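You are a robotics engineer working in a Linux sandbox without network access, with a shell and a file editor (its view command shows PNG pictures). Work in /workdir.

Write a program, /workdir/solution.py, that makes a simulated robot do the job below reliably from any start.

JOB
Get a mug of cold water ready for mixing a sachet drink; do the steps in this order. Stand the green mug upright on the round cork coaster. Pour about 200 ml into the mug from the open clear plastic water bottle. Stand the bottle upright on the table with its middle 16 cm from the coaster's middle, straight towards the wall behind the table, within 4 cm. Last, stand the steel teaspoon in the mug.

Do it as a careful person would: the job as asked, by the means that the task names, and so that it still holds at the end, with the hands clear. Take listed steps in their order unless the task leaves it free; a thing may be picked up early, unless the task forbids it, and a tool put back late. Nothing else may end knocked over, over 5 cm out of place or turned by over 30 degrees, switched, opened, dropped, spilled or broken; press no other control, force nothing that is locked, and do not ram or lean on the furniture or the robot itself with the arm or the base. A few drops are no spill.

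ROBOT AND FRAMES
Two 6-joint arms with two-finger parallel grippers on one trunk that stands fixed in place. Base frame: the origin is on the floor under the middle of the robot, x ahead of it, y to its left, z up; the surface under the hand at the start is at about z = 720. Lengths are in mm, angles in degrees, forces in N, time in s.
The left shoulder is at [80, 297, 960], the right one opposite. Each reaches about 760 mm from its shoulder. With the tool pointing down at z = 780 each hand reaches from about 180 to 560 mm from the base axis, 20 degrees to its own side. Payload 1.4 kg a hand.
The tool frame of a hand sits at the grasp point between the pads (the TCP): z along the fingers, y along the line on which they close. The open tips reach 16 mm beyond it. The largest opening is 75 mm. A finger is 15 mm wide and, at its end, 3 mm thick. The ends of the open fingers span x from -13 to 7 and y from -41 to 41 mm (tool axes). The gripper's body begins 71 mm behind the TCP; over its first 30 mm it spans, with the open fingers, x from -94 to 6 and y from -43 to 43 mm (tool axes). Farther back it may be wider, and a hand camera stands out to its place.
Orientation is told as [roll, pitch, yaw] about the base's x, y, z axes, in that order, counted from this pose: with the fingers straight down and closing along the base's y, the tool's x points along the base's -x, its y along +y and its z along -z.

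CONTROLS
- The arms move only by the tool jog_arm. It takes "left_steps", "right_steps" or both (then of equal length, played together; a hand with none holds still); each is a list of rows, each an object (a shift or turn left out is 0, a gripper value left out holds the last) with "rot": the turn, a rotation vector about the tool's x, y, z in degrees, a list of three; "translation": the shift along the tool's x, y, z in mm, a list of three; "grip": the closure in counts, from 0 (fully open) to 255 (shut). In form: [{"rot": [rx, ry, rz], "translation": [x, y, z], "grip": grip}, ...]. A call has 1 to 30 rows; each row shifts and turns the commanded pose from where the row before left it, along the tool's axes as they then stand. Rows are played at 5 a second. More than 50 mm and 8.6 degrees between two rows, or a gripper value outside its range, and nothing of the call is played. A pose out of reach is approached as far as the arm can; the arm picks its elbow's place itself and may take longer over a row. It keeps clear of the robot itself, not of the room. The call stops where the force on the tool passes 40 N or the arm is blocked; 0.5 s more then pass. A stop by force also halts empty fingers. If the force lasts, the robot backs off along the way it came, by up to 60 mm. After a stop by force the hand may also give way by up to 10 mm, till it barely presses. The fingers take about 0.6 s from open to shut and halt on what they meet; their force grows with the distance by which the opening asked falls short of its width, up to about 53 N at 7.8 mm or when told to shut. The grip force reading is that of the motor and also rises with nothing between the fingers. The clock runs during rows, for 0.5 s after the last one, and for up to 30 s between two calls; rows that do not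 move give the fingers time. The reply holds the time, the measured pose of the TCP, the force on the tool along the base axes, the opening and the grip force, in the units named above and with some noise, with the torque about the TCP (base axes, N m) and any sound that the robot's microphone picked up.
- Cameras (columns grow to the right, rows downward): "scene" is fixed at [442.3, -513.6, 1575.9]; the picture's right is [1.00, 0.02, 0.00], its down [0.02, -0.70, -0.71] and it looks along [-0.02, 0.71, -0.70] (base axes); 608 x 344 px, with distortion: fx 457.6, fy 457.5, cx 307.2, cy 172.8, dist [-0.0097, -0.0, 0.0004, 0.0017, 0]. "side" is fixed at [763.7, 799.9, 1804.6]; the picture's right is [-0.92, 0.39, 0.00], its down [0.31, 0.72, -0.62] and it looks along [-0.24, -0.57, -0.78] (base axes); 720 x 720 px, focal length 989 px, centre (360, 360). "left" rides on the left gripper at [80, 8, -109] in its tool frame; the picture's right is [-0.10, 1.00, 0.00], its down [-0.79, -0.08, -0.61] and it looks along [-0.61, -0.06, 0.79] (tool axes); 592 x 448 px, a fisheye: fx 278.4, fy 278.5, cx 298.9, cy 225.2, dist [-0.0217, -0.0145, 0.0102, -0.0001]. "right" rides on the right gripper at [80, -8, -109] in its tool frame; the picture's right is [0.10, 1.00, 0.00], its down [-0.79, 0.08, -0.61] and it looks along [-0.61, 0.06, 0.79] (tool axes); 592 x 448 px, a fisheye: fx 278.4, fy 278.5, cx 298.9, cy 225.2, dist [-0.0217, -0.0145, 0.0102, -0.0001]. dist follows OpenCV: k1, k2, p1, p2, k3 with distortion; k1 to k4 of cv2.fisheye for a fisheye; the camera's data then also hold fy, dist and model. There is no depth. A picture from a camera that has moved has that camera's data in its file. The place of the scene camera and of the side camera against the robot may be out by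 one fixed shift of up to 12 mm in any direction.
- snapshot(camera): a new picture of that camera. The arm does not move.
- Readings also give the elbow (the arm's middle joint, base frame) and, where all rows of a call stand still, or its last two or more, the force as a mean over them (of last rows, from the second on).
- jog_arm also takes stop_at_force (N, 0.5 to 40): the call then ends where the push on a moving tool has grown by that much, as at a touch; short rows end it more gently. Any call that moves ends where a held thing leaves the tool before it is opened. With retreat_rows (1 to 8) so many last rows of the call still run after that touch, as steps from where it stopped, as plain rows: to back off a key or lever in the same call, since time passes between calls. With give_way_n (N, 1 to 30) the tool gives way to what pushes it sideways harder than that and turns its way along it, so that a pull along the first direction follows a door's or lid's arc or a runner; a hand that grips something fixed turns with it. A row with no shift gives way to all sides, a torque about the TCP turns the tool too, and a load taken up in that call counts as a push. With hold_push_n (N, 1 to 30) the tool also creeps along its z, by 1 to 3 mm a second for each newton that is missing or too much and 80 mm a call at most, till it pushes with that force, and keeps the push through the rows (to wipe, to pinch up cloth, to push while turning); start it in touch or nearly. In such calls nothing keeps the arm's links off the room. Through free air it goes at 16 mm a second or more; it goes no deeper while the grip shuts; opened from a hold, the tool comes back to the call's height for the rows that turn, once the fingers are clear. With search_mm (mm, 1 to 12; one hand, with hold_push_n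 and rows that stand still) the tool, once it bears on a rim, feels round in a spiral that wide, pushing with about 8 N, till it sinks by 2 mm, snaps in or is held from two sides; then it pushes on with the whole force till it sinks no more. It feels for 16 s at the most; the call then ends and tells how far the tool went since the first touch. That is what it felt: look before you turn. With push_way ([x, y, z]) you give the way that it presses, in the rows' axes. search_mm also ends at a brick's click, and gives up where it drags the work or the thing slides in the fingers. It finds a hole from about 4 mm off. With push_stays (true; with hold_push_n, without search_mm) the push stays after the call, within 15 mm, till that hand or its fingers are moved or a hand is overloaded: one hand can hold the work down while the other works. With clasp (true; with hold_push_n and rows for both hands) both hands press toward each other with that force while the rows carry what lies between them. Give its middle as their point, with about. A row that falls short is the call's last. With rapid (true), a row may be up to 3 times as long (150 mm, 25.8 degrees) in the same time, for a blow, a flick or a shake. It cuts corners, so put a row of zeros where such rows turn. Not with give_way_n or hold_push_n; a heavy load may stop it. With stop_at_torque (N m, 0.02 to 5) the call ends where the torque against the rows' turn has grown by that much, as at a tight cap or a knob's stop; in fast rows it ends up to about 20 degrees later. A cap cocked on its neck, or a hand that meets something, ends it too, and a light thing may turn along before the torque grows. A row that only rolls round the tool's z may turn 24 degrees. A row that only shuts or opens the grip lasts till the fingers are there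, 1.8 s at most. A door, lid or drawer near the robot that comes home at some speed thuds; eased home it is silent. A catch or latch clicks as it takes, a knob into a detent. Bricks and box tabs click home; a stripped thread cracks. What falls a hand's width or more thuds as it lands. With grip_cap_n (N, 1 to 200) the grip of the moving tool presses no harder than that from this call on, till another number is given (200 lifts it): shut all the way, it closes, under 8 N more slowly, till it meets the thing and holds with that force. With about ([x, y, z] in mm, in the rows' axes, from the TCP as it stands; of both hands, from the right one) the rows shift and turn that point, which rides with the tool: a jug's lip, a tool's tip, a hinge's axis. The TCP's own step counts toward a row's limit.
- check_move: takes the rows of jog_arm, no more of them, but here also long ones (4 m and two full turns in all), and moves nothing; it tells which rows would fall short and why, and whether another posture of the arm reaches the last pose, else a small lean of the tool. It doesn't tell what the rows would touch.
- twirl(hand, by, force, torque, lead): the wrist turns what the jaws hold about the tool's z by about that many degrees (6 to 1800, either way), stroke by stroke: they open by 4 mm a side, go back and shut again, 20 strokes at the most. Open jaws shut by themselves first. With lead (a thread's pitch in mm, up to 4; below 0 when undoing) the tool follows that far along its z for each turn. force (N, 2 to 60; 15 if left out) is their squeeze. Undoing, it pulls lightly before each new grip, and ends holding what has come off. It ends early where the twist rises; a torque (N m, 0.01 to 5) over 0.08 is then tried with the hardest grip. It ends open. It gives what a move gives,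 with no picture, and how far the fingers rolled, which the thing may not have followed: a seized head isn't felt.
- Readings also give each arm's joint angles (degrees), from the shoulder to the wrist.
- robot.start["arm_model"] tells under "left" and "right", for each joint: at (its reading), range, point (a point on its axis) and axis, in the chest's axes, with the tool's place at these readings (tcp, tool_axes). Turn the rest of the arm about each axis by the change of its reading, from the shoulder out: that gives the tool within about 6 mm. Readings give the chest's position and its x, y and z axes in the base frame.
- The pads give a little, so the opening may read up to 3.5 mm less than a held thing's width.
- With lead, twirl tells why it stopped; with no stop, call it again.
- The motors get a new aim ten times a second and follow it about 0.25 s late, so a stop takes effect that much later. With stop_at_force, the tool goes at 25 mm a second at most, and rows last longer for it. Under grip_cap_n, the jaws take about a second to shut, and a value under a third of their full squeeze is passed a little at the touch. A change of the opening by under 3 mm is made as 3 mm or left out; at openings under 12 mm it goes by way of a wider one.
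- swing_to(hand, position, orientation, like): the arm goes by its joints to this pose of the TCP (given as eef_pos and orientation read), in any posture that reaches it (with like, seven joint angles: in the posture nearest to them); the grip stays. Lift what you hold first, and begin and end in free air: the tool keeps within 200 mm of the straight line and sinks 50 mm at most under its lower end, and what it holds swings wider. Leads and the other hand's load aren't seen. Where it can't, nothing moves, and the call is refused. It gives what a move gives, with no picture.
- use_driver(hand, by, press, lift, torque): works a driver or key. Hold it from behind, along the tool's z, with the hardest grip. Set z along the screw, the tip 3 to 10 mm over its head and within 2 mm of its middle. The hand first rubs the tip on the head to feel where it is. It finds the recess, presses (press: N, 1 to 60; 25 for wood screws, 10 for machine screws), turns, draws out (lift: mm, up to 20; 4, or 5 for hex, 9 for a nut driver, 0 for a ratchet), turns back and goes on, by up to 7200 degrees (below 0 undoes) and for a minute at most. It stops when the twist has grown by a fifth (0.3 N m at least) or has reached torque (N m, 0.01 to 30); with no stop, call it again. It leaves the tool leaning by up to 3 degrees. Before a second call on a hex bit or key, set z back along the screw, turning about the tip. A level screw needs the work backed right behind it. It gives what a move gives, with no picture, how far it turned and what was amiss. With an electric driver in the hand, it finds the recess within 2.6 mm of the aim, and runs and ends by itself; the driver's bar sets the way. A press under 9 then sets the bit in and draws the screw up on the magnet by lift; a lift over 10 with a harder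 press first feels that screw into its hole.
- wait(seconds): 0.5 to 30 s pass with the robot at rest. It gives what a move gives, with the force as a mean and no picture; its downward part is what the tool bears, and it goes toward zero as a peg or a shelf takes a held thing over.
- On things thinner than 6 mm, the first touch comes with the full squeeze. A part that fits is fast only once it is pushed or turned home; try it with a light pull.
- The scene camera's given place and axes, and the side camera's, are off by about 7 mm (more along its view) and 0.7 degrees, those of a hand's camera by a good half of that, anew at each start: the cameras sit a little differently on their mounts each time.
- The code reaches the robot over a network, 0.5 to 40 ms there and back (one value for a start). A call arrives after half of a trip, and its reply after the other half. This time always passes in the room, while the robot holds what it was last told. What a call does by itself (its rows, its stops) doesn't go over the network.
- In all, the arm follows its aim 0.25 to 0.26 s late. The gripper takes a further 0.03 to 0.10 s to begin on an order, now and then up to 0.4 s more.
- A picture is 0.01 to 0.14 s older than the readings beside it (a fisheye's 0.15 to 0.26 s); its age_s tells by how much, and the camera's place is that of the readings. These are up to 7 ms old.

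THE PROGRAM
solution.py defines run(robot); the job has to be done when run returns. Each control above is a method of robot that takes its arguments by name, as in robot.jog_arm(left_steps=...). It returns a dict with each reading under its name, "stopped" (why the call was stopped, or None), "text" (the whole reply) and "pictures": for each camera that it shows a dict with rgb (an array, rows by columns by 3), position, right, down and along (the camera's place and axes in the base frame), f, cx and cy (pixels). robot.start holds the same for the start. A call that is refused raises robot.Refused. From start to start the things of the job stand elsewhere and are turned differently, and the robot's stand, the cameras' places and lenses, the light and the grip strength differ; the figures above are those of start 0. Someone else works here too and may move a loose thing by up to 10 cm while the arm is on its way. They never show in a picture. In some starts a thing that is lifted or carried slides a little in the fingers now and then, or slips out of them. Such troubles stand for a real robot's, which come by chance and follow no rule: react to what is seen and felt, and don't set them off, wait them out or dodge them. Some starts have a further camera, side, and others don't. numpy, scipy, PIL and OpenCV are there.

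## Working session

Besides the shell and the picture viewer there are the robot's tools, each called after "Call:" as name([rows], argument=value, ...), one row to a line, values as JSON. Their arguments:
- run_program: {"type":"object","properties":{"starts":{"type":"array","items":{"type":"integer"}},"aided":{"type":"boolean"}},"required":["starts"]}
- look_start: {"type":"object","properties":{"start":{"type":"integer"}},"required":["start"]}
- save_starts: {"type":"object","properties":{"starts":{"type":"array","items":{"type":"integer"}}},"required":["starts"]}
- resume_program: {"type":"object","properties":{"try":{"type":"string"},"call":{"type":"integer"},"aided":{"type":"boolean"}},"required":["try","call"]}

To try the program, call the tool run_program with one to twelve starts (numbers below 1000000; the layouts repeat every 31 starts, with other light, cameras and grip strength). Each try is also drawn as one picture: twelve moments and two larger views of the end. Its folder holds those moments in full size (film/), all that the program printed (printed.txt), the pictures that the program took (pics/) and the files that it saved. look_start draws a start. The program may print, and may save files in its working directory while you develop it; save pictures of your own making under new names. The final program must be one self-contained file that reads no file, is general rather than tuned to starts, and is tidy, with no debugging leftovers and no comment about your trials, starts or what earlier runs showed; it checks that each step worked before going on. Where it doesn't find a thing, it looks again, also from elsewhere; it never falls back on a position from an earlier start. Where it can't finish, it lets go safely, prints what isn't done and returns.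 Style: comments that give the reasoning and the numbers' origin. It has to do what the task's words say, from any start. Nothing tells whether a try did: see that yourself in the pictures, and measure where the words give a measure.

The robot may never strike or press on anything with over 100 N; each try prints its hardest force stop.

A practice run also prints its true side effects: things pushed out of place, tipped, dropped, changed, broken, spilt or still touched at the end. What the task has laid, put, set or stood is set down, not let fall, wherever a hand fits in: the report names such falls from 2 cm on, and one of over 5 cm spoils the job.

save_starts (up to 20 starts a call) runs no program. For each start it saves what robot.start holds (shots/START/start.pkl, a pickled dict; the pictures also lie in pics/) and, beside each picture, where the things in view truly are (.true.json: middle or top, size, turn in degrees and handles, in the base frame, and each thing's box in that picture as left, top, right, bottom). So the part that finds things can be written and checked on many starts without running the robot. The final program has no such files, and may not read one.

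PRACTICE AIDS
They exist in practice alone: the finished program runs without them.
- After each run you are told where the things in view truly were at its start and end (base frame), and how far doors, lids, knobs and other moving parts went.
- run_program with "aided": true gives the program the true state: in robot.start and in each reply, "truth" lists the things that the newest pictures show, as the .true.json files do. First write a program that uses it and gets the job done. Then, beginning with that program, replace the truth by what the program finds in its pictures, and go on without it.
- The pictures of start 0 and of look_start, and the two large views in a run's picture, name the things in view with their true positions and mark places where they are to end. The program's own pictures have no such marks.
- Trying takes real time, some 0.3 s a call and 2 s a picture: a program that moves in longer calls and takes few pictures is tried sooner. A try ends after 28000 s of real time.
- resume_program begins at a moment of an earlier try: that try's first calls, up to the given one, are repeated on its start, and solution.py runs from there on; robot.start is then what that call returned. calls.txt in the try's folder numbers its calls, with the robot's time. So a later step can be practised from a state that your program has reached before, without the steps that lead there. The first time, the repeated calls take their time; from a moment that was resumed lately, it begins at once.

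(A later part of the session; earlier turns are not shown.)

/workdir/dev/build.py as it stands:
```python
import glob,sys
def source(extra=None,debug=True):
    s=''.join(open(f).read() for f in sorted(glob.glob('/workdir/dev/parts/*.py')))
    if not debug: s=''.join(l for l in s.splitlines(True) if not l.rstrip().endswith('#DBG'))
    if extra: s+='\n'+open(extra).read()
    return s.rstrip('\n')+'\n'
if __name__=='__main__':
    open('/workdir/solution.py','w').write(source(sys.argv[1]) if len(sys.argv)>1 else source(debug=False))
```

```bash
cd /workdir/dev; ls; wc -l parts/*; cat mk.sh; cat parts/00_head*
```

```text
a1.py
a10.py
a2.py
a3.py
a4.py
a5.py
a6.py
a7.py
a8.py
a9.py
all.sh
b1.pkl
b1.py
b2.py
b3.py
b4.py
b5.py
ba.py
ba1.pkl
ba10.pkl
ba2.py
ba3.pkl
ba3.py
ba4.pkl
ba4.py
build.py
cache
cb.py
cb2.py
cb3.py
common.py
crop.py
d1.py
d2.py
dbg7.py
dbg8.py
design.py
design2.py
e1.py
e2.py
ed.py
ex1.py
f1.py
f2.py
f3.py
fitm.py
g1.py
g2.py
h1.py
h2.py
h3.py
hb.py
hb2.py
hb3.py
hooks.py
hv.py
kin.py
lab.py
log.txt
m1.txt
m2.txt
m3.txt
m5.py
m_left.png
m_scene.png
m_side.png
mk.sh
mk_calib.py
mkc.py
mkh.py
mkm.py
mks.py
mock.py
mon.sh
mon.txt
n1.py
o.png
o2.png
p1.py
p2.py
parts
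parts_v1
parts_v2
parts_v3
parts_v4
parts_v5
q1.py
q2.py
q3.py
q4.py
q5.py
r1.py
rec.pkl
rp.py
s1.py
s2.py
s3.py
sm.py
t1.py
top1.py
top2.py
top3.py
top4.py
v1.py
v10.py
v11.py
v12.py
v13.py
v14.py
v15.py
v16.py
v17.py
v18.py
v19.py
v2.py
v20.py
v21.py
v3.py
v4.py
v5.py
v6.py
v7.py
v8.py
v9.py
w1.py
w2.py
w3.py
w4.py
w5.py
w6.py
w7.py
x1.py
x2.py
x3.py
x4.py
  111 parts/00_head.py
   60 parts/10_kin.py
   93 parts/20_cam.py
  178 parts/30_arm.py
  142 parts/40_calib.py
  269 parts/50_see.py
   29 parts/55_water.py
  120 parts/60_plan.py
  285 parts/70_hand.py
  321 parts/80_job.py
 1608 total
#!/bin/bash
cd /workdir/dev; python build.py hooks.py; python -c "import ast;ast.parse(open('/workdir/solution.py').read())"
"""Get a mug of cold water ready for a sachet drink.

Lengths are in mm, angles in degrees, volumes in ml. A pose is a 4 x 4 matrix in the
base frame; most helpers also take whole arrays of poses.
"""
import collections
import contextlib
import functools
import itertools

import cv2
import numpy as np
from scipy import interpolate, ndimage, optimize
from scipy.spatial.distance import cdist
from scipy.spatial.transform import Rotation

TABLE_Z = 720.0
WATER = 200.0          # asked for
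BOTTLE_OFFSET = 160.0  # asked for: from the coaster towards the wall, which is straight ahead


class Trouble(Exception):
    """A step cannot be done, or did not work."""


def require(condition, complaint):
    if not condition:
        raise Trouble(complaint)


# --------------------------------------------------------------------------- poses

def shift(x=0.0, y=0.0, z=0.0):
    xyz = np.stack(np.broadcast_arrays(x, y, z), -1)
    pose = np.tile(np.eye(4), xyz.shape[:-1] + (1, 1))
    pose[..., :3, 3] = xyz
    return pose


def turn(axis, degrees):
    angle = np.radians(degrees)
    i, j = {"x": (1, 2), "y": (2, 0), "z": (0, 1)}[axis]
    pose = np.tile(np.eye(4), np.shape(angle) + (1, 1))
    pose[..., i, i] = pose[..., j, j] = np.cos(angle)
    pose[..., j, i] = np.sin(angle)
    pose[..., i, j] = -np.sin(angle)
    return pose


def make_pose(position, rotation):
    pose = shift(*position)
    pose[:3, :3] = rotation.as_matrix()
    return pose


def apply(pose, points):
    """The points (n x 3) as one pose, or each of many, carries them."""
    return np.asarray(points, float) @ np.swapaxes(pose[..., :3, :3], -1, -2) + pose[..., None, :3, 3]


def carried(pose, balls):
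    """The balls (x, y, z, radius) as one pose, or each of many, carries them."""
    centres = apply(pose, balls[:, :3])
    return np.concatenate([centres, np.broadcast_to(balls[:, 3:], centres.shape[:-1] + (1,))], -1)


def turn_vector(pose):
    return Rotation.from_matrix(pose[..., :3, :3]).as_rotvec(degrees=True)


def straight(start, end, count=None):
    """Poses on the straight way from start (left out) to end; without a count, 10 mm or 3 degrees apart."""
    way = end[:3, 3] - start[:3, 3]
    spin = turn_vector(inv(start) @ end)
    count = count or int(max(norm(way) / 10, norm(spin) / 3)) + 1
    share = np.arange(1, count + 1)[:, None] / count
    poses = shift(*(start[:3, 3] + share * way).T)
    poses[:, :3, :3] = start[:3, :3] @ Rotation.from_rotvec(share * spin, degrees=True).as_matrix()
    return poses


def norm(vectors):
    return np.linalg.norm(vectors, axis=-1)


def unit(vectors):
    return vectors / norm(vectors)[..., None]


def bearing(vector):
    return np.degrees(np.arctan2(vector[..., 1], vector[..., 0]))


def tilt_of(pose):
    return np.degrees(np.arccos(pose[2, 2].clip(-1, 1)))


def heading(degrees):
    angle = np.radians(degrees)
    return np.stack([np.cos(angle), np.sin(angle), 0 * angle], -1)


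def grid(*ranges):
    """Every combination of the ranges, as one flat array for each."""
    return [axis.ravel().astype(float) for axis in np.meshgrid(*ranges, indexing="ij")]


inv = np.linalg.inv
UP = np.array([0.0, 0.0, 1.0])
DOWN = turn("y", 180)  # the tool at roll, pitch and yaw 0
```

```bash
cd /workdir/dev; sed -n 1,520p parts/80_job*
```

```text
# ------------------------------------------------------------------------- the job

ATTEMPTS = 12  # after so many setbacks the job is given up

# The mug is wider than the jaws open, so they pinch its wall. The more the hand is pitched,
# the longer the chord that a finger cuts in the mug, so the less deep it goes.
MUG_JAWS = Jaws(48, 200, 1.5, 20, 0, 15)
RIM_GRIPS = [(25, 15, -2), (38, 12, 0), (50, 9, 2), (62, 6, 4)]  # pitch, depth, lead that centres the chord

# The bottle is thin and keeps a dent from about 22 N on; 16 N are four times its weight. It is
# taken as near its weight's middle as the camera under the hand and the palm behind its neck allow.
BOTTLE_JAWS = Jaws(OPENING, 16, 48, 70, 0, 4)
BOTTLE_GRIP = shift(-4, 0, 80) @ pitched(67)
# The hand comes from the side, best from so far that a bottle moved by 10 cm is still clear
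# of it. Where there is no room for that, it comes steeply down past the bottle's shoulder.
BOTTLE_APPROACHES = [(shift(-np.array(backs), 0, ups) @ BOTTLE_GRIP, bonus) for backs, ups, bonus in [
    ([0, 38, 75, 115, 155], [0, 0, 0, 15, 40], 6), ([0, 38, 75, 115], [0, 0, 0, 15], 3),
    ([0, 38, 75], [0, 0, 0], 0), ([0, 28, 55], [0, 25, 55], -3)]]
POURING_TILTS = np.array([0, 20, 40, 55, 72, 96, 84.0])  # to plan with; at the last, water flows
# From these angles above the mug, its far wall shows down to the first 60 ml.
WATER_WATCH = (50, 56), np.vstack([hoop(-MUG_BORE, z, 70, count=4) for z in (30, 57)])


def spoon_grip(along, flip, pitch, lean):
    """The tool in the spoon's frame, its tips on the table beside the handle; flip 180 has the camera over the bowl."""
    low = 16 * np.cos(np.radians(pitch)) + 7.5 * np.sin(np.radians(abs(pitch)))  # the tips' lowest corner
    return shift(along) @ turn("x", lean) @ shift(z=low) @ turn("z", flip) @ pitched(pitch)


# Each grip comes with what it costs: leaning sideways lifts one fingertip off the thin handle.
# With the first kind the fingers clear the mug's rim by 9 mm or more. The second kind only
# has to move the spoon, so it takes the handle where that arches highest.
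SPOON_JAWS = Jaws(30, 200, 1, 14, 12, 3)
DIPPING_GRIPS = [(spoon_grip(-84, flip, pitch, lean), 0.8 * abs(lean))
                 for flip, pitch in [(180, -20), (180, -10), (180, 0), (0, 34), (0, 28)] for lean in (0, -8, 8)]
SHIFTING_GRIPS = [(spoon_grip(-52, flip, pitch, lean), 0.8 * abs(lean))
                  for flip in (0, 180) for pitch in (-20, 0, 18, 34) for lean in (0, -12, 12, -24, 24)]


class Job(Workplace):
    """The four steps, and the checks that they hold."""

    def __init__(self, robot):
        super().__init__(robot)
        self.poured = False
        self.water = 0.0  # in the mug, as last seen
        self.spoon_in_mug = False

    def mug_goal(self):
        return self.coaster.place + COASTER_HEIGHT * UP

    def bottle_goal(self):
        return self.coaster.place + [BOTTLE_OFFSET, 0, 0]

    def off(self, thing, goal):
        return norm((thing.place - goal)[:2]) if thing in self.standing() else np.inf

    def undone(self):
        """The steps that are not done, as last seen. The limits leave room for the cameras' 5 mm or 10 ml."""
        known = self.coaster.pose is not None
        steps = {self.place_mug: known and self.off(self.mug, self.mug_goal()) < 14,
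                 self.pour_water: self.water > WATER - 18,
                 self.stand_bottle: known and self.off(self.bottle, self.bottle_goal()) < 28,
                 self.stand_spoon: self.spoon_in_mug}
        return [step for step, done in steps.items() if not done]

    def look_round(self):
        """Finds all the things that are not in a hand."""
        if self.overview:
            views = self.tour()
        else:
            views = survey(self.arms)
            for arm in self.arms:
                learn_wood(arm, views)
            self.overview = views
        self.spoon_in_mug = False
        for thing in self.things:
            if all(arm.held is not thing for arm in self.arms) and not self.find(thing, views):
                self.spoon_in_mug = thing is self.spoon and self.water > 0 and handle_shows(views, self.mug)
                require(self.spoon_in_mug, f"the {thing.name} is not to be seen")
                self.spoon.pose = None
        if len(self.clutter):
            # A small patch may be bare table that was hidden behind a thing which has gone since.
            x, y, radius, _ = self.clutter.T
            bare = wood_share(views, np.dstack([x, y, 0 * x + TABLE_Z]))[0] > 0.7
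            self.clutter = self.clutter[~bare | (radius > 40)]
        else:
            self.clutter = find_clutter(self.overview, self.solids())

    def work(self):
        """Does what is still to do, in order, and looks over the table after each step that frees the hands."""
        self.look_round()
        while self.undone():
            step = self.undone()[0]
            step()
            if not any(arm.held for arm in self.arms):
                self.look_round()
            require(step not in self.undone(), f"'{step.__name__.replace('_', ' ')}' has not worked out")
            self.complaints.clear()

    # The mug

    def plan_mug(self):
        body = solids_of(self.mug)
        body[0, 3] -= 60  # one finger goes inside
        others, lifts = self.solids(self.mug), shift(z=np.array([0.0, 50.0]))
        turns = abs((HEADINGS[:, None] - HEADINGS + 180) % 360 - 180)
        for arm, (pitch, depth, lead), side in itertools.product(self.arms, RIM_GRIPS, (-1, 1)):
            grip = shift(lead, (MUG_BORE + 2) * side, MUG_HEIGHT - depth) @ pitched(pitch)
            picks, puts = (lifts @ (all_round(place) @ grip)[:, None] for place in (self.mug.place, self.mug_goal()))
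            then = (merit(arm, puts, others, MUG_JAWS.opening) - 0.04 * turns).max(1)
            scores = np.minimum(merit(arm, picks, np.vstack([others, body]), MUG_JAWS.opening), then) - 0.1 * pitch + 10
            scores -= 8 * (heading(HEADINGS) @ self.mug.pose[:3, 0] < -0.6)  # the handle would block the camera's view
            yield from ((score, arm, poses) for score, poses in zip(scores, picks))

    def place_mug(self):
        arm = self.pick(self.mug, self.plan_mug, MUG_JAWS)
        pose = self.carry(arm, self.mug_goal())
        self.watch(self.coaster, arm, pose @ inv(arm.in_hand) @ [arm.retreat, np.eye(4)], (30, 40, 50), hoop(50, 6, count=4))
        # The more the hand is pitched, the more the mug's foot swings away from it, where it then stays.
        swing = np.interp(180 - tilt_of(arm.in_hand), [38, 50, 62], [4, 9, 18]) * heading(bearing(arm.pose[:3, 2]))
        self.set_down(arm, shift(*(self.mug_goal() - swing - pose[:3, 3])) @ pose)

    # The bottle

    def pouring(self, way, spin, tilt):
        """The bottle's pose as it is tilted towards the heading `way`, turned by `spin` about its axis.

        From 45 degrees on, long before water comes, its lip (13 mm off the axis) is 12 mm short
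        of the mug's middle. It comes down to 22 mm over the rim, with its foot clear of the table.
        """
        cos, sin = np.cos(np.radians(tilt)), np.sin(np.radians(tilt))
        back = 12 + 1.6 * np.maximum(45 - tilt, 0)
        up = np.maximum(MUG_HEIGHT + 22 + 0.7 * np.maximum(85 - tilt, 0), BOTTLE_HEIGHT * cos + 19 * sin + CARRY_HEIGHT)
        return (shift(*self.mug.place) @ turn("z", way) @ shift(-back, 0, up)
                @ turn("y", tilt) @ shift(-13, 0, -BOTTLE_HEIGHT) @ turn("z", spin))

    def pouring_merits(self, arm, poses, grip):
        return merit(arm, poses @ grip, self.solids(self.bottle), BOTTLE_WIDTH, carried(inv(grip), self.bottle.balls))

    def plan_pour(self, arm, grip):
        """Headings and spins to pour with, and their scores, which take in how well the other hand can watch.

        With more spin the palm comes too near the mug; with less, the weight turns the bottle between the pads.
        """
        ways, spins = grid(np.arange(-180, 180, 15), [-45, -30, 30, 45])
        poses = self.pouring(ways[:, None], spins[:, None], POURING_TILTS)
        scores = self.pouring_merits(arm, poses, grip) + 0.1 * (abs(spins) - 45)
        for k in np.flatnonzero(scores > 0):
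            coming = cover(arm, arm.inverse(poses[k] @ grip), BOTTLE_WIDTH, carried(inv(grip), self.bottle.balls))
            _, watching = self.lookouts(arm.other, self.mug, *WATER_WATCH, coming)
            scores[k] = min(scores[k], watching.max(initial=0) - 65)  # a free view scores about 100
        return ways, spins, scores

    def plan_bottle(self):
        others = self.solids(self.bottle)
        for arm in self.arms:
            pouring = self.plan_pour(arm, BOTTLE_GRIP)[2].max() + 5 if self.pour_water in self.undone() else np.inf
            for stations, bonus in BOTTLE_APPROACHES:
                picks, puts = (all_round(place)[:, None] @ stations for place in (self.bottle.place, self.bottle_goal()))
                later = min(pouring, merit(arm, puts[:, :3], others, OPENING).max())
                scores = merit(arm, picks, others, OPENING)
                scores = np.minimum(scores, later) + 0.1 * scores + bonus
                yield from ((score, arm, poses) for score, poses in zip(scores, picks))

    def bottle_grip(self, arm):
        """Looks how the bottle sits in the hand; gives the tool's pose in its frame, with its x along the fingers."""
        require(self.follow_slide(arm), "the bottle's label is not to be made out")
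        return turn("z", -bearing(inv(arm.in_hand)[:3, 2])) @ inv(arm.in_hand)

    def pour_water(self):
        """Tilts the bottle bit by bit while the other hand's camera reads the waterline in the mug."""
        arm = self.pick(self.bottle, self.plan_bottle, BOTTLE_JAWS)
        grip = self.bottle_grip(arm)
        ways, spins, scores = self.plan_pour(arm, grip)
        starts = self.pouring(ways, spins, 0 * ways) @ grip
        order = self.best_first(scores + 8 - 0.02 * norm(turn_vector(inv(arm.pose) @ starts))
                                - 0.01 * norm(starts[:, :3, 3] - arm.pose[:3, 3]))
        k = order[self.travel(arm, starts[order])]
        print("pour", ways[k], spins[k], round(scores[k]))  #DBG
        tilted = functools.partial(self.pouring, ways[k], spins[k])
        view = self.watch(self.mug, arm, tilted(POURING_TILTS) @ grip, *WATER_WATCH)
        dry = 0 if self.poured else np.nan_to_num(wall_blueness(view, self.mug.place))  # takes out the shadows
        full = self.bottle.mass + self.water / 1000

        def tip(start, end, speed, within=None):
            tilts = np.linspace(start, end, 2 + int(abs(end - start) / 2))[1:]
            arm.move(arm.inverse(tilted(tilts) @ grip), speed, within)
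            return end

        def read_water():
            view = arm.other.look()
            self.confirm(self.mug, view)
            self.water = water_shown(wall_blueness(view, self.mug.place) - dry)
            self.bottle.mass = full - self.water / 1000
            print(f"  tilt {tilt:.1f} {tilt_of(arm.pose @ arm.in_hand):.1f} water {self.water:.0f}")  #DBG

        tilt = 0.0
        try:
            read_water()
            while self.water < WATER - 4:
                # Even a brimful bottle gives less than 100 ml by 70 degrees, and a half-full one 60 ml
                # by 91. At 100 it is empty. Each degree gives 20 to 27 ml, but a step may go half
                # a degree too far and its last 6 ml come late, so it aims at two thirds of the rest.
                require(tilt < (100 if self.water else 91), "the water does not come, or is not to be seen")
                before, self.poured = self.water, self.poured or tilt > 30
                if tilt < 65:
                    tilt = tip(tilt, 45 if tilt < 30 else 70, 100, within=1.5)
                else:
                    tilt = tip(tilt, tilt + np.clip((WATER - 6 - self.water) / 35, 0.3, 2.5), 20)
                slid = self.bottle_grip(arm)
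                require(self.pouring_merits(arm, tilted(POURING_TILTS), slid) > 0, "the bottle has slid too far")
                tilt, grip = tilt + tilt_of(arm.pose @ inv(slid)) - tilt_of(arm.pose @ inv(grip)), slid
                arm.wait(3.0)
                read_water()
                require(self.water or before < 40, "the waterline is lost from sight")
        finally:
            if arm.holds():
                tilt = tip(tilt, 0, 80)
        read_water()
        print(f"{self.water:.0f} ml are in the mug")

    def stand_bottle(self):
        arm = self.pick(self.bottle, self.plan_bottle, BOTTLE_JAWS)
        self.park(arm.other)
        self.set_down(arm, self.carry(arm, self.bottle_goal()))

    # The spoon

    def dipping(self, heights):
        """The spoon's poses, bowl down and leaning 15 degrees, with its tip so high over the mug's floor.

        The tip enters the mug in the middle and ends 14 mm aside, so that the handle falls back on the rim.
        """
        heights = np.array(heights, float)
        return (all_round(self.mug.place)[:, None] @ shift(np.interp(heights, [0, 90], [14, 0]), 0, MUG_FLOOR + heights)
                @ turn("y", 90 - 15) @ shift(-22.5, 0, -10))

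    def dipping_merits(self, arm, grip):
        body = solids_of(self.mug)
        body[0, 3] -= 25  # the fingertips go inside
        poses = self.dipping([4, 60, 115]) @ grip
        poses = np.concatenate([poses, poses[:, :1] @ shift(z=-50)], 1)
        return merit(arm, poses, np.vstack([self.solids(self.mug, self.spoon), body]), 22)

    def pinching_merits(self, arm, tools):
        """The fingertips are meant to touch the table, so the room is judged a little higher up."""
        scores = merit(arm, shift(z=np.array([15.0, 60.0])) @ tools[..., None, :, :], self.solids(self.spoon), SPOON_JAWS.opening)
        return np.where(slack(arm, arm.inverse(tools)) > 0, scores, -1e3)

    def plan_spoon(self, grips=DIPPING_GRIPS):
        for arm, (grip, cost) in itertools.product(self.arms, grips):
            tool = self.spoon.pose @ grip
            score = self.pinching_merits(arm, tool[None])[0]
            if score > 0 and grips is DIPPING_GRIPS:
                score = min(score, self.dipping_merits(arm, grip).max() + 5)
            yield score - cost, arm, shift(z=np.array([0.0, 60.0])) @ tool

    def shift_spoon(self):
        """Lays the spoon on bare table nearby, turned so that it can be taken for dipping."""
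        arm = self.pick(self.spoon, lambda: self.plan_spoon(SHIFTING_GRIPS), SPOON_JAWS)
        x, y, yaw = grid(np.arange(300, 600, 50), np.arange(-350, 450, 50), np.arange(-180, 180, 30))
        poses = shift(x, y, TABLE_Z) @ turn("z", yaw) @ shift(47)
        around = apply(poses, np.column_stack(grid(np.arange(-145, 60, 25), [-40, 0, 40], [0])))
        gaps = [norm(around[..., :2] - solid[:2]) - solid[2] for solid in self.solids()]
        poses = poses[(wood_share(self.overview, around) > 0.6).all(1) & (np.min(gaps, (0, 2)) > 0)]
        again = [self.pinching_merits(taker, poses @ grip) for taker in self.arms for grip, cost in DIPPING_GRIPS
                 if not cost and self.dipping_merits(taker, grip).max() > 0]
        scores = np.minimum(self.pinching_merits(arm, poses @ inv(arm.in_hand)), np.max(again, 0, initial=-1e3))
        poses = poses[self.best_first(scores - 0.03 * norm(poses[:, :3, 3] - self.spoon.place))]
        self.set_down(arm, poses[self.travel(arm, shift(z=CARRY_HEIGHT) @ poses @ inv(arm.in_hand))])
        self.look_round()

    def stand_spoon(self):
        # A score under 22 means less than a centimetre of room, or a joint near its limit.
        if self.spoon in self.standing() and max(score for score, _, _ in self.plan_spoon()) < 22:
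            self.shift_spoon()
        arm = self.pick(self.spoon, self.plan_spoon, SPOON_JAWS)
        grip = inv(arm.in_hand)
        above = self.dipping([115])[:, 0] @ grip
        order = self.best_first(self.dipping_merits(arm, grip) + 6 - 0.03 * norm(turn_vector(inv(arm.pose) @ above)))
        k = order[self.travel(arm, above[order])]
        self.watch(self.mug, arm, self.dipping([60, 4])[k] @ grip, (30, 40, 50), hoop(39, MUG_HEIGHT, count=4))
        for height in (90, 4):
            arm.move(arm.line(self.dipping([height])[k, 0] @ grip), 40, within=1.5)
        print("  dipped", arm.read("contact_force"))  #DBG
        arm.jaws, arm.retreat, self.spoon.pose = SPOON_JAWS._replace(opening=22), shift(z=-50), None
        self.let_go(arm)
        self.withdraw(arm, shift(z=80) @ arm.pose, 100, self.solids())  # over the spoon's end

    def give_up(self):
        """Sets down what a hand still holds, where it came from or else right below, and clears the hands away."""
        for arm in self.in_turn():
            with contextlib.suppress(Trouble):
                if arm.held:
                    self.put_back(arm)
            with contextlib.suppress(Trouble):
                if arm.held:
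                    pose = arm.pose @ arm.in_hand
                    self.set_down(arm, stood(pose, self.level_under(arm.held, pose[:3, 3])))
                if arm.retreat is not None:
                    self.let_go(arm)
                self.park(arm)


def run(robot):
    job = Job(robot)
    for _ in range(ATTEMPTS):
        try:
            if job.overview:
                job.sort_out()
            job.work()
            print(f"done: the mug is {job.off(job.mug, job.mug_goal()):.0f} mm off the coaster's middle, "
                  f"the bottle {job.off(job.bottle, job.bottle_goal()):.0f} mm off its place")
            return
        except Trouble as trouble:
            print(f"setback: {trouble}")
            job.complaints.append(str(trouble))
    job.give_up()
    print("not done:", ", ".join(step.__name__.replace("_", " ") for step in job.undone()) or "the last check")
```

```bash
cd /workdir/dev; cat parts/70_hand* parts/60_plan*
```

```text
# ----------------------------------------------------------------------- handling

HEADINGS = np.arange(-180, 180, 7.5)
CARRY_HEIGHT = 22.0       # clears the spoon and a bottle's cap, and is no great fall
AGREEMENT = 12.0          # the cameras mostly agree better than this
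MOVED = 25.0              # a thing that is further off than this has been moved
SHOVE = 130               # someone may move a thing by 10 cm, so it is sought this far round
TOUR = SURVEY[[2, 7, 9]]  # these show the whole work area between them

# How the fingers take a thing: their opening before, their force, the widths that they read
# while they hold it, how far the aim goes beneath the table to keep them down on it against
# the joints' friction, and how far short of their place they may stay.
Jaws = collections.namedtuple("Jaws", "opening force narrowest widest press leeway")


def pitched(degrees):
    """The tool pointing down, then tipped towards +x; its camera is underneath."""
    return turn("y", -degrees) @ DOWN


def all_round(place):
    return shift(*place) @ turn("z", HEADINGS)


def stood(pose, level):
    """The pose put upright on a level."""
    return shift(*pose[:2, 3], level) @ turn("z", bearing(pose[:3, 0]))


class Workplace:
    """The arms and the things, and the moves that all steps are made of."""

    def __init__(self, robot):
        self.arms = left, right = Arm(robot, "left"), Arm(robot, "right")
        left.other, right.other = right, left
        self.things = [make_coaster(), make_mug(), make_bottle(), make_spoon()]
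        self.coaster, self.mug, self.bottle, self.spoon = self.things
        self.overview = []  # the survey's views
        self.clutter = np.zeros((0, 4))
        self.complaints = []  # the setbacks since the last step that worked
        self.chance = np.random.default_rng(0)

    @property
    def repeats(self):
        """How often the last setback had happened before."""
        return sum(complaint == self.complaints[-1] for complaint in self.complaints[:-1])

    def best_first(self, scores):
        """The indices of the scores above 0, the best first; when a setback recurs, other ways get a chance."""
        order = np.argsort(-scores + self.chance.normal(0, min(3 * self.repeats, 8), len(scores)))
        return order[scores[order] > 0]

    def in_turn(self):
        """The arms in the order in which they best get out of the way: empty before laden, high before low."""
        return sorted(self.arms, key=lambda arm: (arm.held is not None, -arm.pose[2, 3]))

    def standing(self, *but):
        """The things that are known to stand about, but for these."""
        but = [*but, *(arm.held for arm in self.arms)]
        return [thing for thing in self.things if thing.pose is not None and thing not in but]

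    def solids(self, *but):
        return np.vstack([self.clutter] + [solids_of(thing) for thing in self.standing(*but)])

    def level_under(self, thing, place):
        return TABLE_Z + COASTER_HEIGHT * (thing is self.mug and norm((place - self.coaster.place)[:2]) < 50)

    # Looking

    def spot(self, thing, views, around, reach):
        """Looks for a thing round a place; tells whether it is there.

        A faint sight will do where a wide search ends just where the thing was.
        """
        steps = np.arange(-reach, reach + 1, 5)
        pose, clarity = thing.search(views, around[0] + steps, around[1] + steps, self.level_under(thing, around))
        print("  spot", thing.name, views[0].arm.name[0], len(views), pose[:3, 3] - around, round(bearing(pose[:3, 0])), round(clarity, 2))  #DBG
        expected = reach > 100 and norm((pose[:3, 3] - around)[:2]) < AGREEMENT
        if clarity < thing.clear / (2 if expected else 1):
            return False
        # A single picture may hide the mug's handle, or leave open whether it is in front or behind.
        if thing is self.mug and len(views) == 1 and norm(turn_vector(inv(thing.pose) @ pose)) > 25:
            pose = shift(*(pose[:3, 3] - thing.place)) @ thing.pose
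        thing.pose = pose
        return True

    def shows(self, thing, view):
        """Whether a thing shows in a view, which gives its place more exactly; it must not have been moved."""
        was = thing.place
        seen = self.spot(thing, [view], was, SHOVE)
        require(norm((thing.place - was)[:2]) < MOVED, f"the {thing.name} has been moved")
        return seen

    def confirm(self, thing, view):
        require(self.shows(thing, view), f"the {thing.name} is not where it was")

    def find(self, thing, views):
        """Looks for a thing where it was, and failing that all over the table; tells whether it is found."""
        if thing.pose is not None and any(self.spot(thing, views, thing.place, reach) for reach in (15, SHOVE)):
            return True
        guess, _ = thing.search(views, np.arange(200, 850, 7), np.arange(-550, 600, 7), TABLE_Z)
        return self.spot(thing, views, guess[:3, 3], 15)

    def tour(self):
        """Pictures of the table by the free hands; when a setback recurs, from every survey posture."""
        free = [arm for arm in self.in_turn() if not arm.held]
        for arm in free:
            self.park(arm)
        views = []
        for arm in free:
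            postures = (SURVEY if self.repeats else TOUR) + arm.offsets
            for posture in postures[room(arm, postures, self.solids(), OPENING) > SAFE]:
                path = route(arm, arm.forward(posture), self.solids(), upright=False)
                if path is not None:
                    arm.move(path, 200)
                    views.append(arm.look())
            self.park(arm)
        require(views, "no camera gets a view of the table")
        return views

    def lookouts(self, arm, thing, rises, sights, coming):
        """Poses in which a hand looks at a thing from so many degrees above, and their scores.

        `coming` holds the other arm's balls in the postures that it is about to take. The hand
        keeps clear of them all, and at the first and the last has as much as it can of
        `sights` (points on the thing, for an eye towards +x) in sight.
        """
        way, spin, distance, rise = grid(np.arange(-180, 180, 15), [0, -35, 35, -70, 70], [270, 330, 400, 480], rises)
        sides = shift(*thing.place) @ turn("z", way)
        # The fingers stand in the middle of the picture, so the thing is held 22 degrees beside them.
        hands = (sides @ shift(z=thing.solids[0, 2]) @ turn("y", 90 - rise) @ turn("z", spin + 180)
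                 @ shift(z=distance) @ pitched(22 - CAMERA_PITCH) @ shift(*-arm.mount[:3, 3]))
        scores = merit(arm, hands[:, None], self.solids(), OPENING, coming=coming) - 0.05 * (distance - 270)
        hands, sides, scores = hands[scores > 0], sides[scores > 0], scores[scores > 0]
        things = [carried(other.pose, other.balls) for other in self.standing(thing)]
        for balls in (coming[0], coming[-1]):
            scores += 30 * in_sight((hands @ arm.mount)[:, :3, 3], apply(sides, sights), np.vstack([balls, *things]))
        return hands, scores

    def watch(self, thing, busy, poses, rises, sights):
        """Has the idle hand look at a thing that the busy one is about to take these poses at; gives that view."""
        arm = busy.other
        coming = cover(busy, np.vstack([busy.joints, busy.inverse(poses)]), busy.width, busy.held_balls())
        hands, scores = self.lookouts(arm, thing, rises, sights, coming)
        sides = unit((hands @ arm.mount)[:, :2, 3] - thing.place[:2])
        for _ in range(3):
            order = self.best_first(scores)
            k = order[self.travel(arm, hands[order], within=None)]
            print("watch", round(bearing(sides[k])), (hands[k] @ arm.mount)[:3, 3] - thing.place, round(scores[k]))  #DBG
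            view = arm.look()
            if self.shows(thing, view):
                return view
            scores[sides @ sides[k] > 0.75] = -1  # the next try is from another side
        raise Trouble(f"the {thing.name} is not to be seen")

    def follow_slide(self, arm):
        """Allows for what the held bottle has slid between the pads; tells whether its label could be followed."""
        likeness = arm.label.follow(arm.look())
        print("  hold", arm.label.slide, round(likeness, 2), arm.width)  #DBG
        if likeness > 0.55:  # the right fit gives 0.8 or more
            arm.in_hand = arm.label.in_hand(*arm.label.slide[:3])
        return likeness > 0.55

    # Moving

    def travel(self, arm, goals, within=1.5):
        """Goes to the first of the goal poses that a way leads to; tells which that was."""
        for index, goal in enumerate(goals[:12]):
            path = route(arm, goal, self.solids(), upright=arm.held in (self.mug, self.bottle))
            if path is not None:
                arm.move(path, 120 if arm.held else 200, within)
                return index
        raise Trouble(f"no clear way for the {arm.name} hand")

    def park(self, arm):
        if abs(arm.joints - arm.offsets - PARK).max() > 6:
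            self.travel(arm, [arm.forward(PARK + arm.offsets)], within=None)

    def withdraw(self, arm, goal, speed, solids):
        """Goes straight towards a pose, as far as the arm reaches and has room."""
        path = arm.line(goal)
        space = room(arm, path, solids, arm.width)
        usable = np.logical_and.accumulate(space > np.clip(space[0] - 3, -50, 10))
        if usable.any():
            arm.move(path[usable], speed)

    def pick(self, thing, plan, jaws):
        """Takes a thing, unless a hand has it already, and tells which hand that is.

        plan() gives options (score, arm, poses), the poses leading from the grasp outwards.
        The hand looks again at each of them, in case someone has moved the thing meanwhile.
        """
        for arm in self.arms:
            if arm.held is thing:
                return arm
        for arm in self.in_turn():
            if arm.held:
                self.put_back(arm)
            self.park(arm)
        scores, arms, ways = zip(*plan())
        order = self.best_first(np.array(scores))
        require(len(order), f"no way to take hold of the {thing.name}")
        arm = arms[order[0]]
        ways = [ways[k] for k in order if arms[k] is arm]
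        grip, *stations = inv(thing.pose) @ ways[self.travel(arm, [way[-1] for way in ways])]
        print(thing.name, arm.name, round(scores[order[0]]), len(stations), arm.inverse(thing.pose @ grip).round(), grip[:3, 2])  #DBG
        arm.jaws, arm.retreat = jaws, inv(grip) @ stations[:2][-1]
        self.confirm(thing, arm.look())
        arm.grip(jaws.opening)
        for station in stations[::-1] + [shift(z=jaws.press) @ grip]:
            goal = drawn_in(arm, thing.pose @ station, jaws.leeway)
            arm.move(arm.line(goal), 60, within=1.0)
            if station is not stations[-1]:
                self.confirm(thing, arm.look())
        goal = drawn_in(arm, thing.pose @ grip, jaws.leeway)
        arm.move(arm.line(shift(z=-jaws.press) @ goal), 20, within=None if jaws.press else 1.5)
        print("  at grasp", (inv(thing.pose @ grip) @ arm.pose)[:3, 3], arm.read("contact_force"))  #DBG
        arm.grip(0, jaws.force)
        print("  closed", arm.width, arm.read("finger_force"))  #DBG
        require(arm.holds(), f"the fingers did not close on the {thing.name} as they should")
        print("  in grip", (inv(arm.pose) @ thing.pose @ grip)[:3, 3])  #DBG
        arm.held, arm.in_hand, arm.borne, arm.setbacks = thing, inv(goal) @ thing.pose, 0.0, 0
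        arm.label = Label(arm.look(), arm.in_hand) if thing is self.bottle else None
        lift = arm.line(shift(z=CARRY_HEIGHT) @ arm.pose)
        arm.bear(1.0, lift[0] / 2 + arm.joints / 2)
        arm.move(lift, 40, within=2.0)
        return arm

    def carry(self, arm, place):
        """Brings the held thing over a place, turned as suits the arm; gives its pose to be."""
        if arm.label:
            self.follow_slide(arm)
        poses = all_round(place)
        tools = poses @ inv(arm.in_hand)
        above, solids = shift(z=CARRY_HEIGHT) @ tools, self.solids()
        scores = np.minimum(merit(arm, np.stack([tools, tools @ arm.retreat], 1), solids, arm.jaws.opening),
                            merit(arm, above[:, None], solids, arm.width, arm.held_balls()))
        order = self.best_first(scores + 6 - 0.03 * norm(turn_vector(inv(arm.pose) @ tools)))
        return poses[order[self.travel(arm, above[order])]]

    def set_down(self, arm, pose):
        """Lowers the held thing from just above a pose, hands over its weight and lets go."""
        if arm.label:
            self.follow_slide(arm)
        tool = pose @ inv(arm.in_hand)
        arm.move(arm.line(shift(z=10) @ tool), 40, within=1.0)
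        # The hand's height may be out by 5 mm, and the soft arm presses with only 0.6 N for each mm beyond.
        arm.move(arm.line(shift(z=-7) @ tool), 20)
        print("  down", (arm.pose @ arm.in_hand - pose)[:3, 3], arm.read("contact_force"))  #DBG
        arm.bear(0.0, arm.joints)
        print("  down", (arm.pose @ arm.in_hand - pose)[:3, 3], arm.read("contact_force"))  #DBG
        arm.held.pose = pose
        self.let_go(arm)

    def put_back(self, arm):
        pose = arm.held.pose
        self.travel(arm, [shift(z=CARRY_HEIGHT) @ pose @ inv(arm.in_hand)])
        self.set_down(arm, pose)

    def let_go(self, arm):
        """Opens the fingers and backs off the way they came."""
        arm.held, arm.trim = None, 0 * arm.trim
        arm.grip(arm.jaws.opening)
        self.withdraw(arm, arm.pose @ arm.retreat, 60, [])
        arm.retreat = None
        arm.grip(OPENING)

    def sort_out(self):
        """After a setback: free hands rise above all that may have been moved; a load that keeps giving trouble goes back."""
        for arm in self.in_turn():
            if arm.held and not arm.holds():
                pose = arm.pose @ arm.in_hand
                arm.held.pose, arm.held = stood(pose, self.level_under(arm.held, pose[:3, 3])), None
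            if arm.held:
                arm.setbacks += 1
                if arm.setbacks == 1:
                    continue
                self.park(arm.other)
                self.put_back(arm)
            if arm.retreat is not None:
                self.let_go(arm)
            if arm.pose[2, 3] < 1000:
                self.withdraw(arm, shift(z=1040 - arm.pose[2, 3]) @ arm.pose, 120, self.solids())


# ------------------------------------------------------------------------ planning
# The arm is covered with balls (x, y, z, radius) and the room with upright cylinders
# (x, y, radius, top). The hand's sizes were measured on pictures of it.

FINGER = [(16, -8, 3), (0, -22, 6), (-25, -42, 14), (-40, -62, 21), (-52, -94, 26)]  # z, back edge, thickness
HAND_BODY = [(x, y, -72, 15) for x in (-79, -44, -9) for y in (-45, 0, 45)] + [
    (-44, 0, -110, 32), (-44, 0, -150, 32), (-44, 0, -190, 36), (10, 0, -119, 10), (35, 0, -119, 10),
    (60, 0, -119, 10), (88, 0, -116, 23)]  # palm, motor, camera stalk, camera
LINK_BALLS = {2: [(0, 0, 0, 50), (80, 0, 50, 45), (160, 0, 60, 42), (245, 0, 60, 45)],
              4: [(0, 0, 0, 42), (70, 0, 0, 46)]}  # by the joint's index
SHELF = (-9810, 0, 10000, 895)  # the slab under the shoulders ends at x = 190
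SAFE = 25.0                     # more room than this is worth nothing
LEAST_ELBOW = ELBOW_STRAIGHT + 12  # gives up only 3 mm of reach


def finger_points(width):
    return np.array([(x, side * (max(width, 1) / 2 + y), z) for z, back, thickness in FINGER
                     for x in np.linspace(back, 7, 2 + (7 - back) // 35) for y in (0, thickness) for side in (-1, 1)])


def cover(arm, q, width, held=()):
    """The balls that cover an arm in postures q, with those that it holds."""
    frames = chain(arm.side, q)
    tool_balls = np.vstack([np.pad(finger_points(width), ((0, 0), (0, 1))), HAND_BODY, np.reshape(held, (-1, 4))])
    groups = [(frames[i], np.array(balls, float)) for i, balls in LINK_BALLS.items()] + [(frames[-1], tool_balls)]
    return np.concatenate([carried(arm.base @ frame, balls) for frame, balls in groups], -2)


def solids_of(thing, pose=None):
    pose = thing.pose if pose is None else pose
    x, radius, height = thing.solids.T
    return np.column_stack([apply(pose, np.outer(x, [1, 0, 0]))[:, :2], radius, pose[2, 3] + height])


def slack(arm, q):
    """How many degrees the postures are from a joint's limit or a stretched elbow; below 0 if out of reach.

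    The elbow's degrees count for less, since a nearly straight arm may reach up to 2 cm less far than it reads.
    """
    readings = q - arm.offsets
    to_limit = np.minimum(readings - LIMITS[:, 0], LIMITS[:, 1] - readings).min(-1)
    return np.nan_to_num(np.minimum(to_limit - 3, 0.6 * (q[..., 2] - LEAST_ELBOW)), nan=-99)


def drawn_in(arm, pose, leeway):
    """The pose, brought up to `leeway` mm nearer to the shoulder if it is just too far away."""
    inward = heading(bearing([60, 300 * arm.side, 0] - pose[:3, 3]))
    poses = shift(*np.outer(inward, np.arange(leeway + 1))) @ pose
    return poses[np.argmax(arm.inverse(poses)[:, 2] > LEAST_ELBOW)]


def room(arm, q, solids, width, held=(), coming=(), least_slack=0.0):
    """The least distance of the arm and what it holds from the table, the solids and the other arm.

    `coming` holds the other arm's balls in postures that it is about to take.
    """
    result = np.full(q.shape[:-1], -99.0)
    usable = slack(arm, q) > least_slack
    balls = cover(arm, q[usable], width, held)
    gaps = balls[..., 2] - TABLE_Z
    for x, y, radius, top in [*solids, SHELF]:
        beside, above = np.hypot(balls[..., 0] - x, balls[..., 1] - y) - radius, balls[..., 2] - top
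        outside = np.hypot(beside.clip(0), above.clip(0))
        gaps = np.minimum(gaps, np.where(outside > 0, outside, np.maximum(beside, above)))
    other = arm.other
    for others in (cover(other, other.joints, other.width, other.held_balls()), *coming):
        between = (cdist(balls[..., :3].reshape(-1, 3), others[:, :3]) - others[:, 3]).min(1).reshape(gaps.shape)
        gaps = np.minimum(gaps, between - 15)  # the arms' errors add up, hence 15 mm more
    result[usable] = (gaps - balls[..., 3]).min(-1)
    return result


def in_sight(eyes, points, balls):
    """For each eye, the share of its points that none of the balls hides."""
    centres, radii = balls[:, :3], balls[:, 3]
    ways = (points - eyes[:, None])[:, :, None]
    offsets = centres - eyes[:, None, None]
    along = ((offsets * ways).sum(-1) / (ways * ways).sum(-1)).clip(0, 1)
    return (norm(offsets - along[..., None] * ways) > np.maximum(radii, 12)).all(-1).mean(-1)


def merit(arm, poses, solids, width, held=(), coming=()):
    """Rates ways of doing a thing, each a row of poses, by their worst; below 0 is no way."""
    q = arm.inverse(poses)
    space, free = room(arm, q, solids, width, held, coming).min(-1), slack(arm, q).min(-1)
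    twist = norm(q[..., 4:] - [90, 0]).max(-1)  # a straight wrist is the best calibrated
    return np.where(space > 5, 10 + np.minimum(space, SAFE) + 0.7 * np.minimum(free, 15) - 0.04 * twist, -1e3)


def route(arm, goal, solids, upright):
    """Postures that lead clear of everything to the goal pose, or None.

    The plain way turns all joints evenly, or keeps what is held upright. It is lifted
    and bent aside as little as will do; a load is kept low, in case it should slip.
    """
    start = arm.pose
    if upright:
        plain = straight(start, goal, count=24)
    else:
        plain = arm.forward(np.linspace(arm.inverse(start), arm.inverse(goal), 25)[1:])
    plain = np.concatenate([[start] * 8, plain, [goal] * 8])
    rise = np.r_[np.arange(8) / 7, np.ones(24), np.arange(8)[::-1] / 8]
    bow = np.r_[np.zeros(8), np.sin(np.linspace(0, np.pi, 25)[1:]).clip(0) ** 0.8, np.zeros(8)]
    x, y, z, lift = grid([0, -60, -130, -200, 60], [0, -70, 70, -150, 150], [0, 130], [0, 25, 70, 130, 220])
    costs = 0.05 * np.hypot(x, y) + (0.3 if upright else 0.05) * (z + lift)
    best_cost, best = np.inf, None
    for batch in np.array_split(np.argsort(costs), 25):
        if costs[batch[0]] > best_cost:
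            break
        bows = shift(*np.multiply.outer([x[batch], y[batch], z[batch]], bow))
        q = arm.inverse(shift(z=np.outer(lift[batch], rise)) @ bows @ plain)
        space = room(arm, q, solids, arm.width, arm.held_balls(), least_slack=min(slack(arm, arm.joints) - 1, 0))
        # The way need have no more room than its ends; beyond that, a tight spot counts heavily.
        sound = ((space.min(1) > np.minimum(space[:, [0, -1]].min(1) - 1, 10)) & (space[:, 20:].min(1) > -5)
                 & (abs(np.diff(q, axis=1)).max((1, 2)) < 25))
        total = np.where(sound, costs[batch] + 0.3 * ((1.5 * SAFE - space).clip(0) ** 2).mean(1), np.inf)
        if total.min() < best_cost:
            best_cost, best = total.min(), q[total.argmin()]
    return best
```

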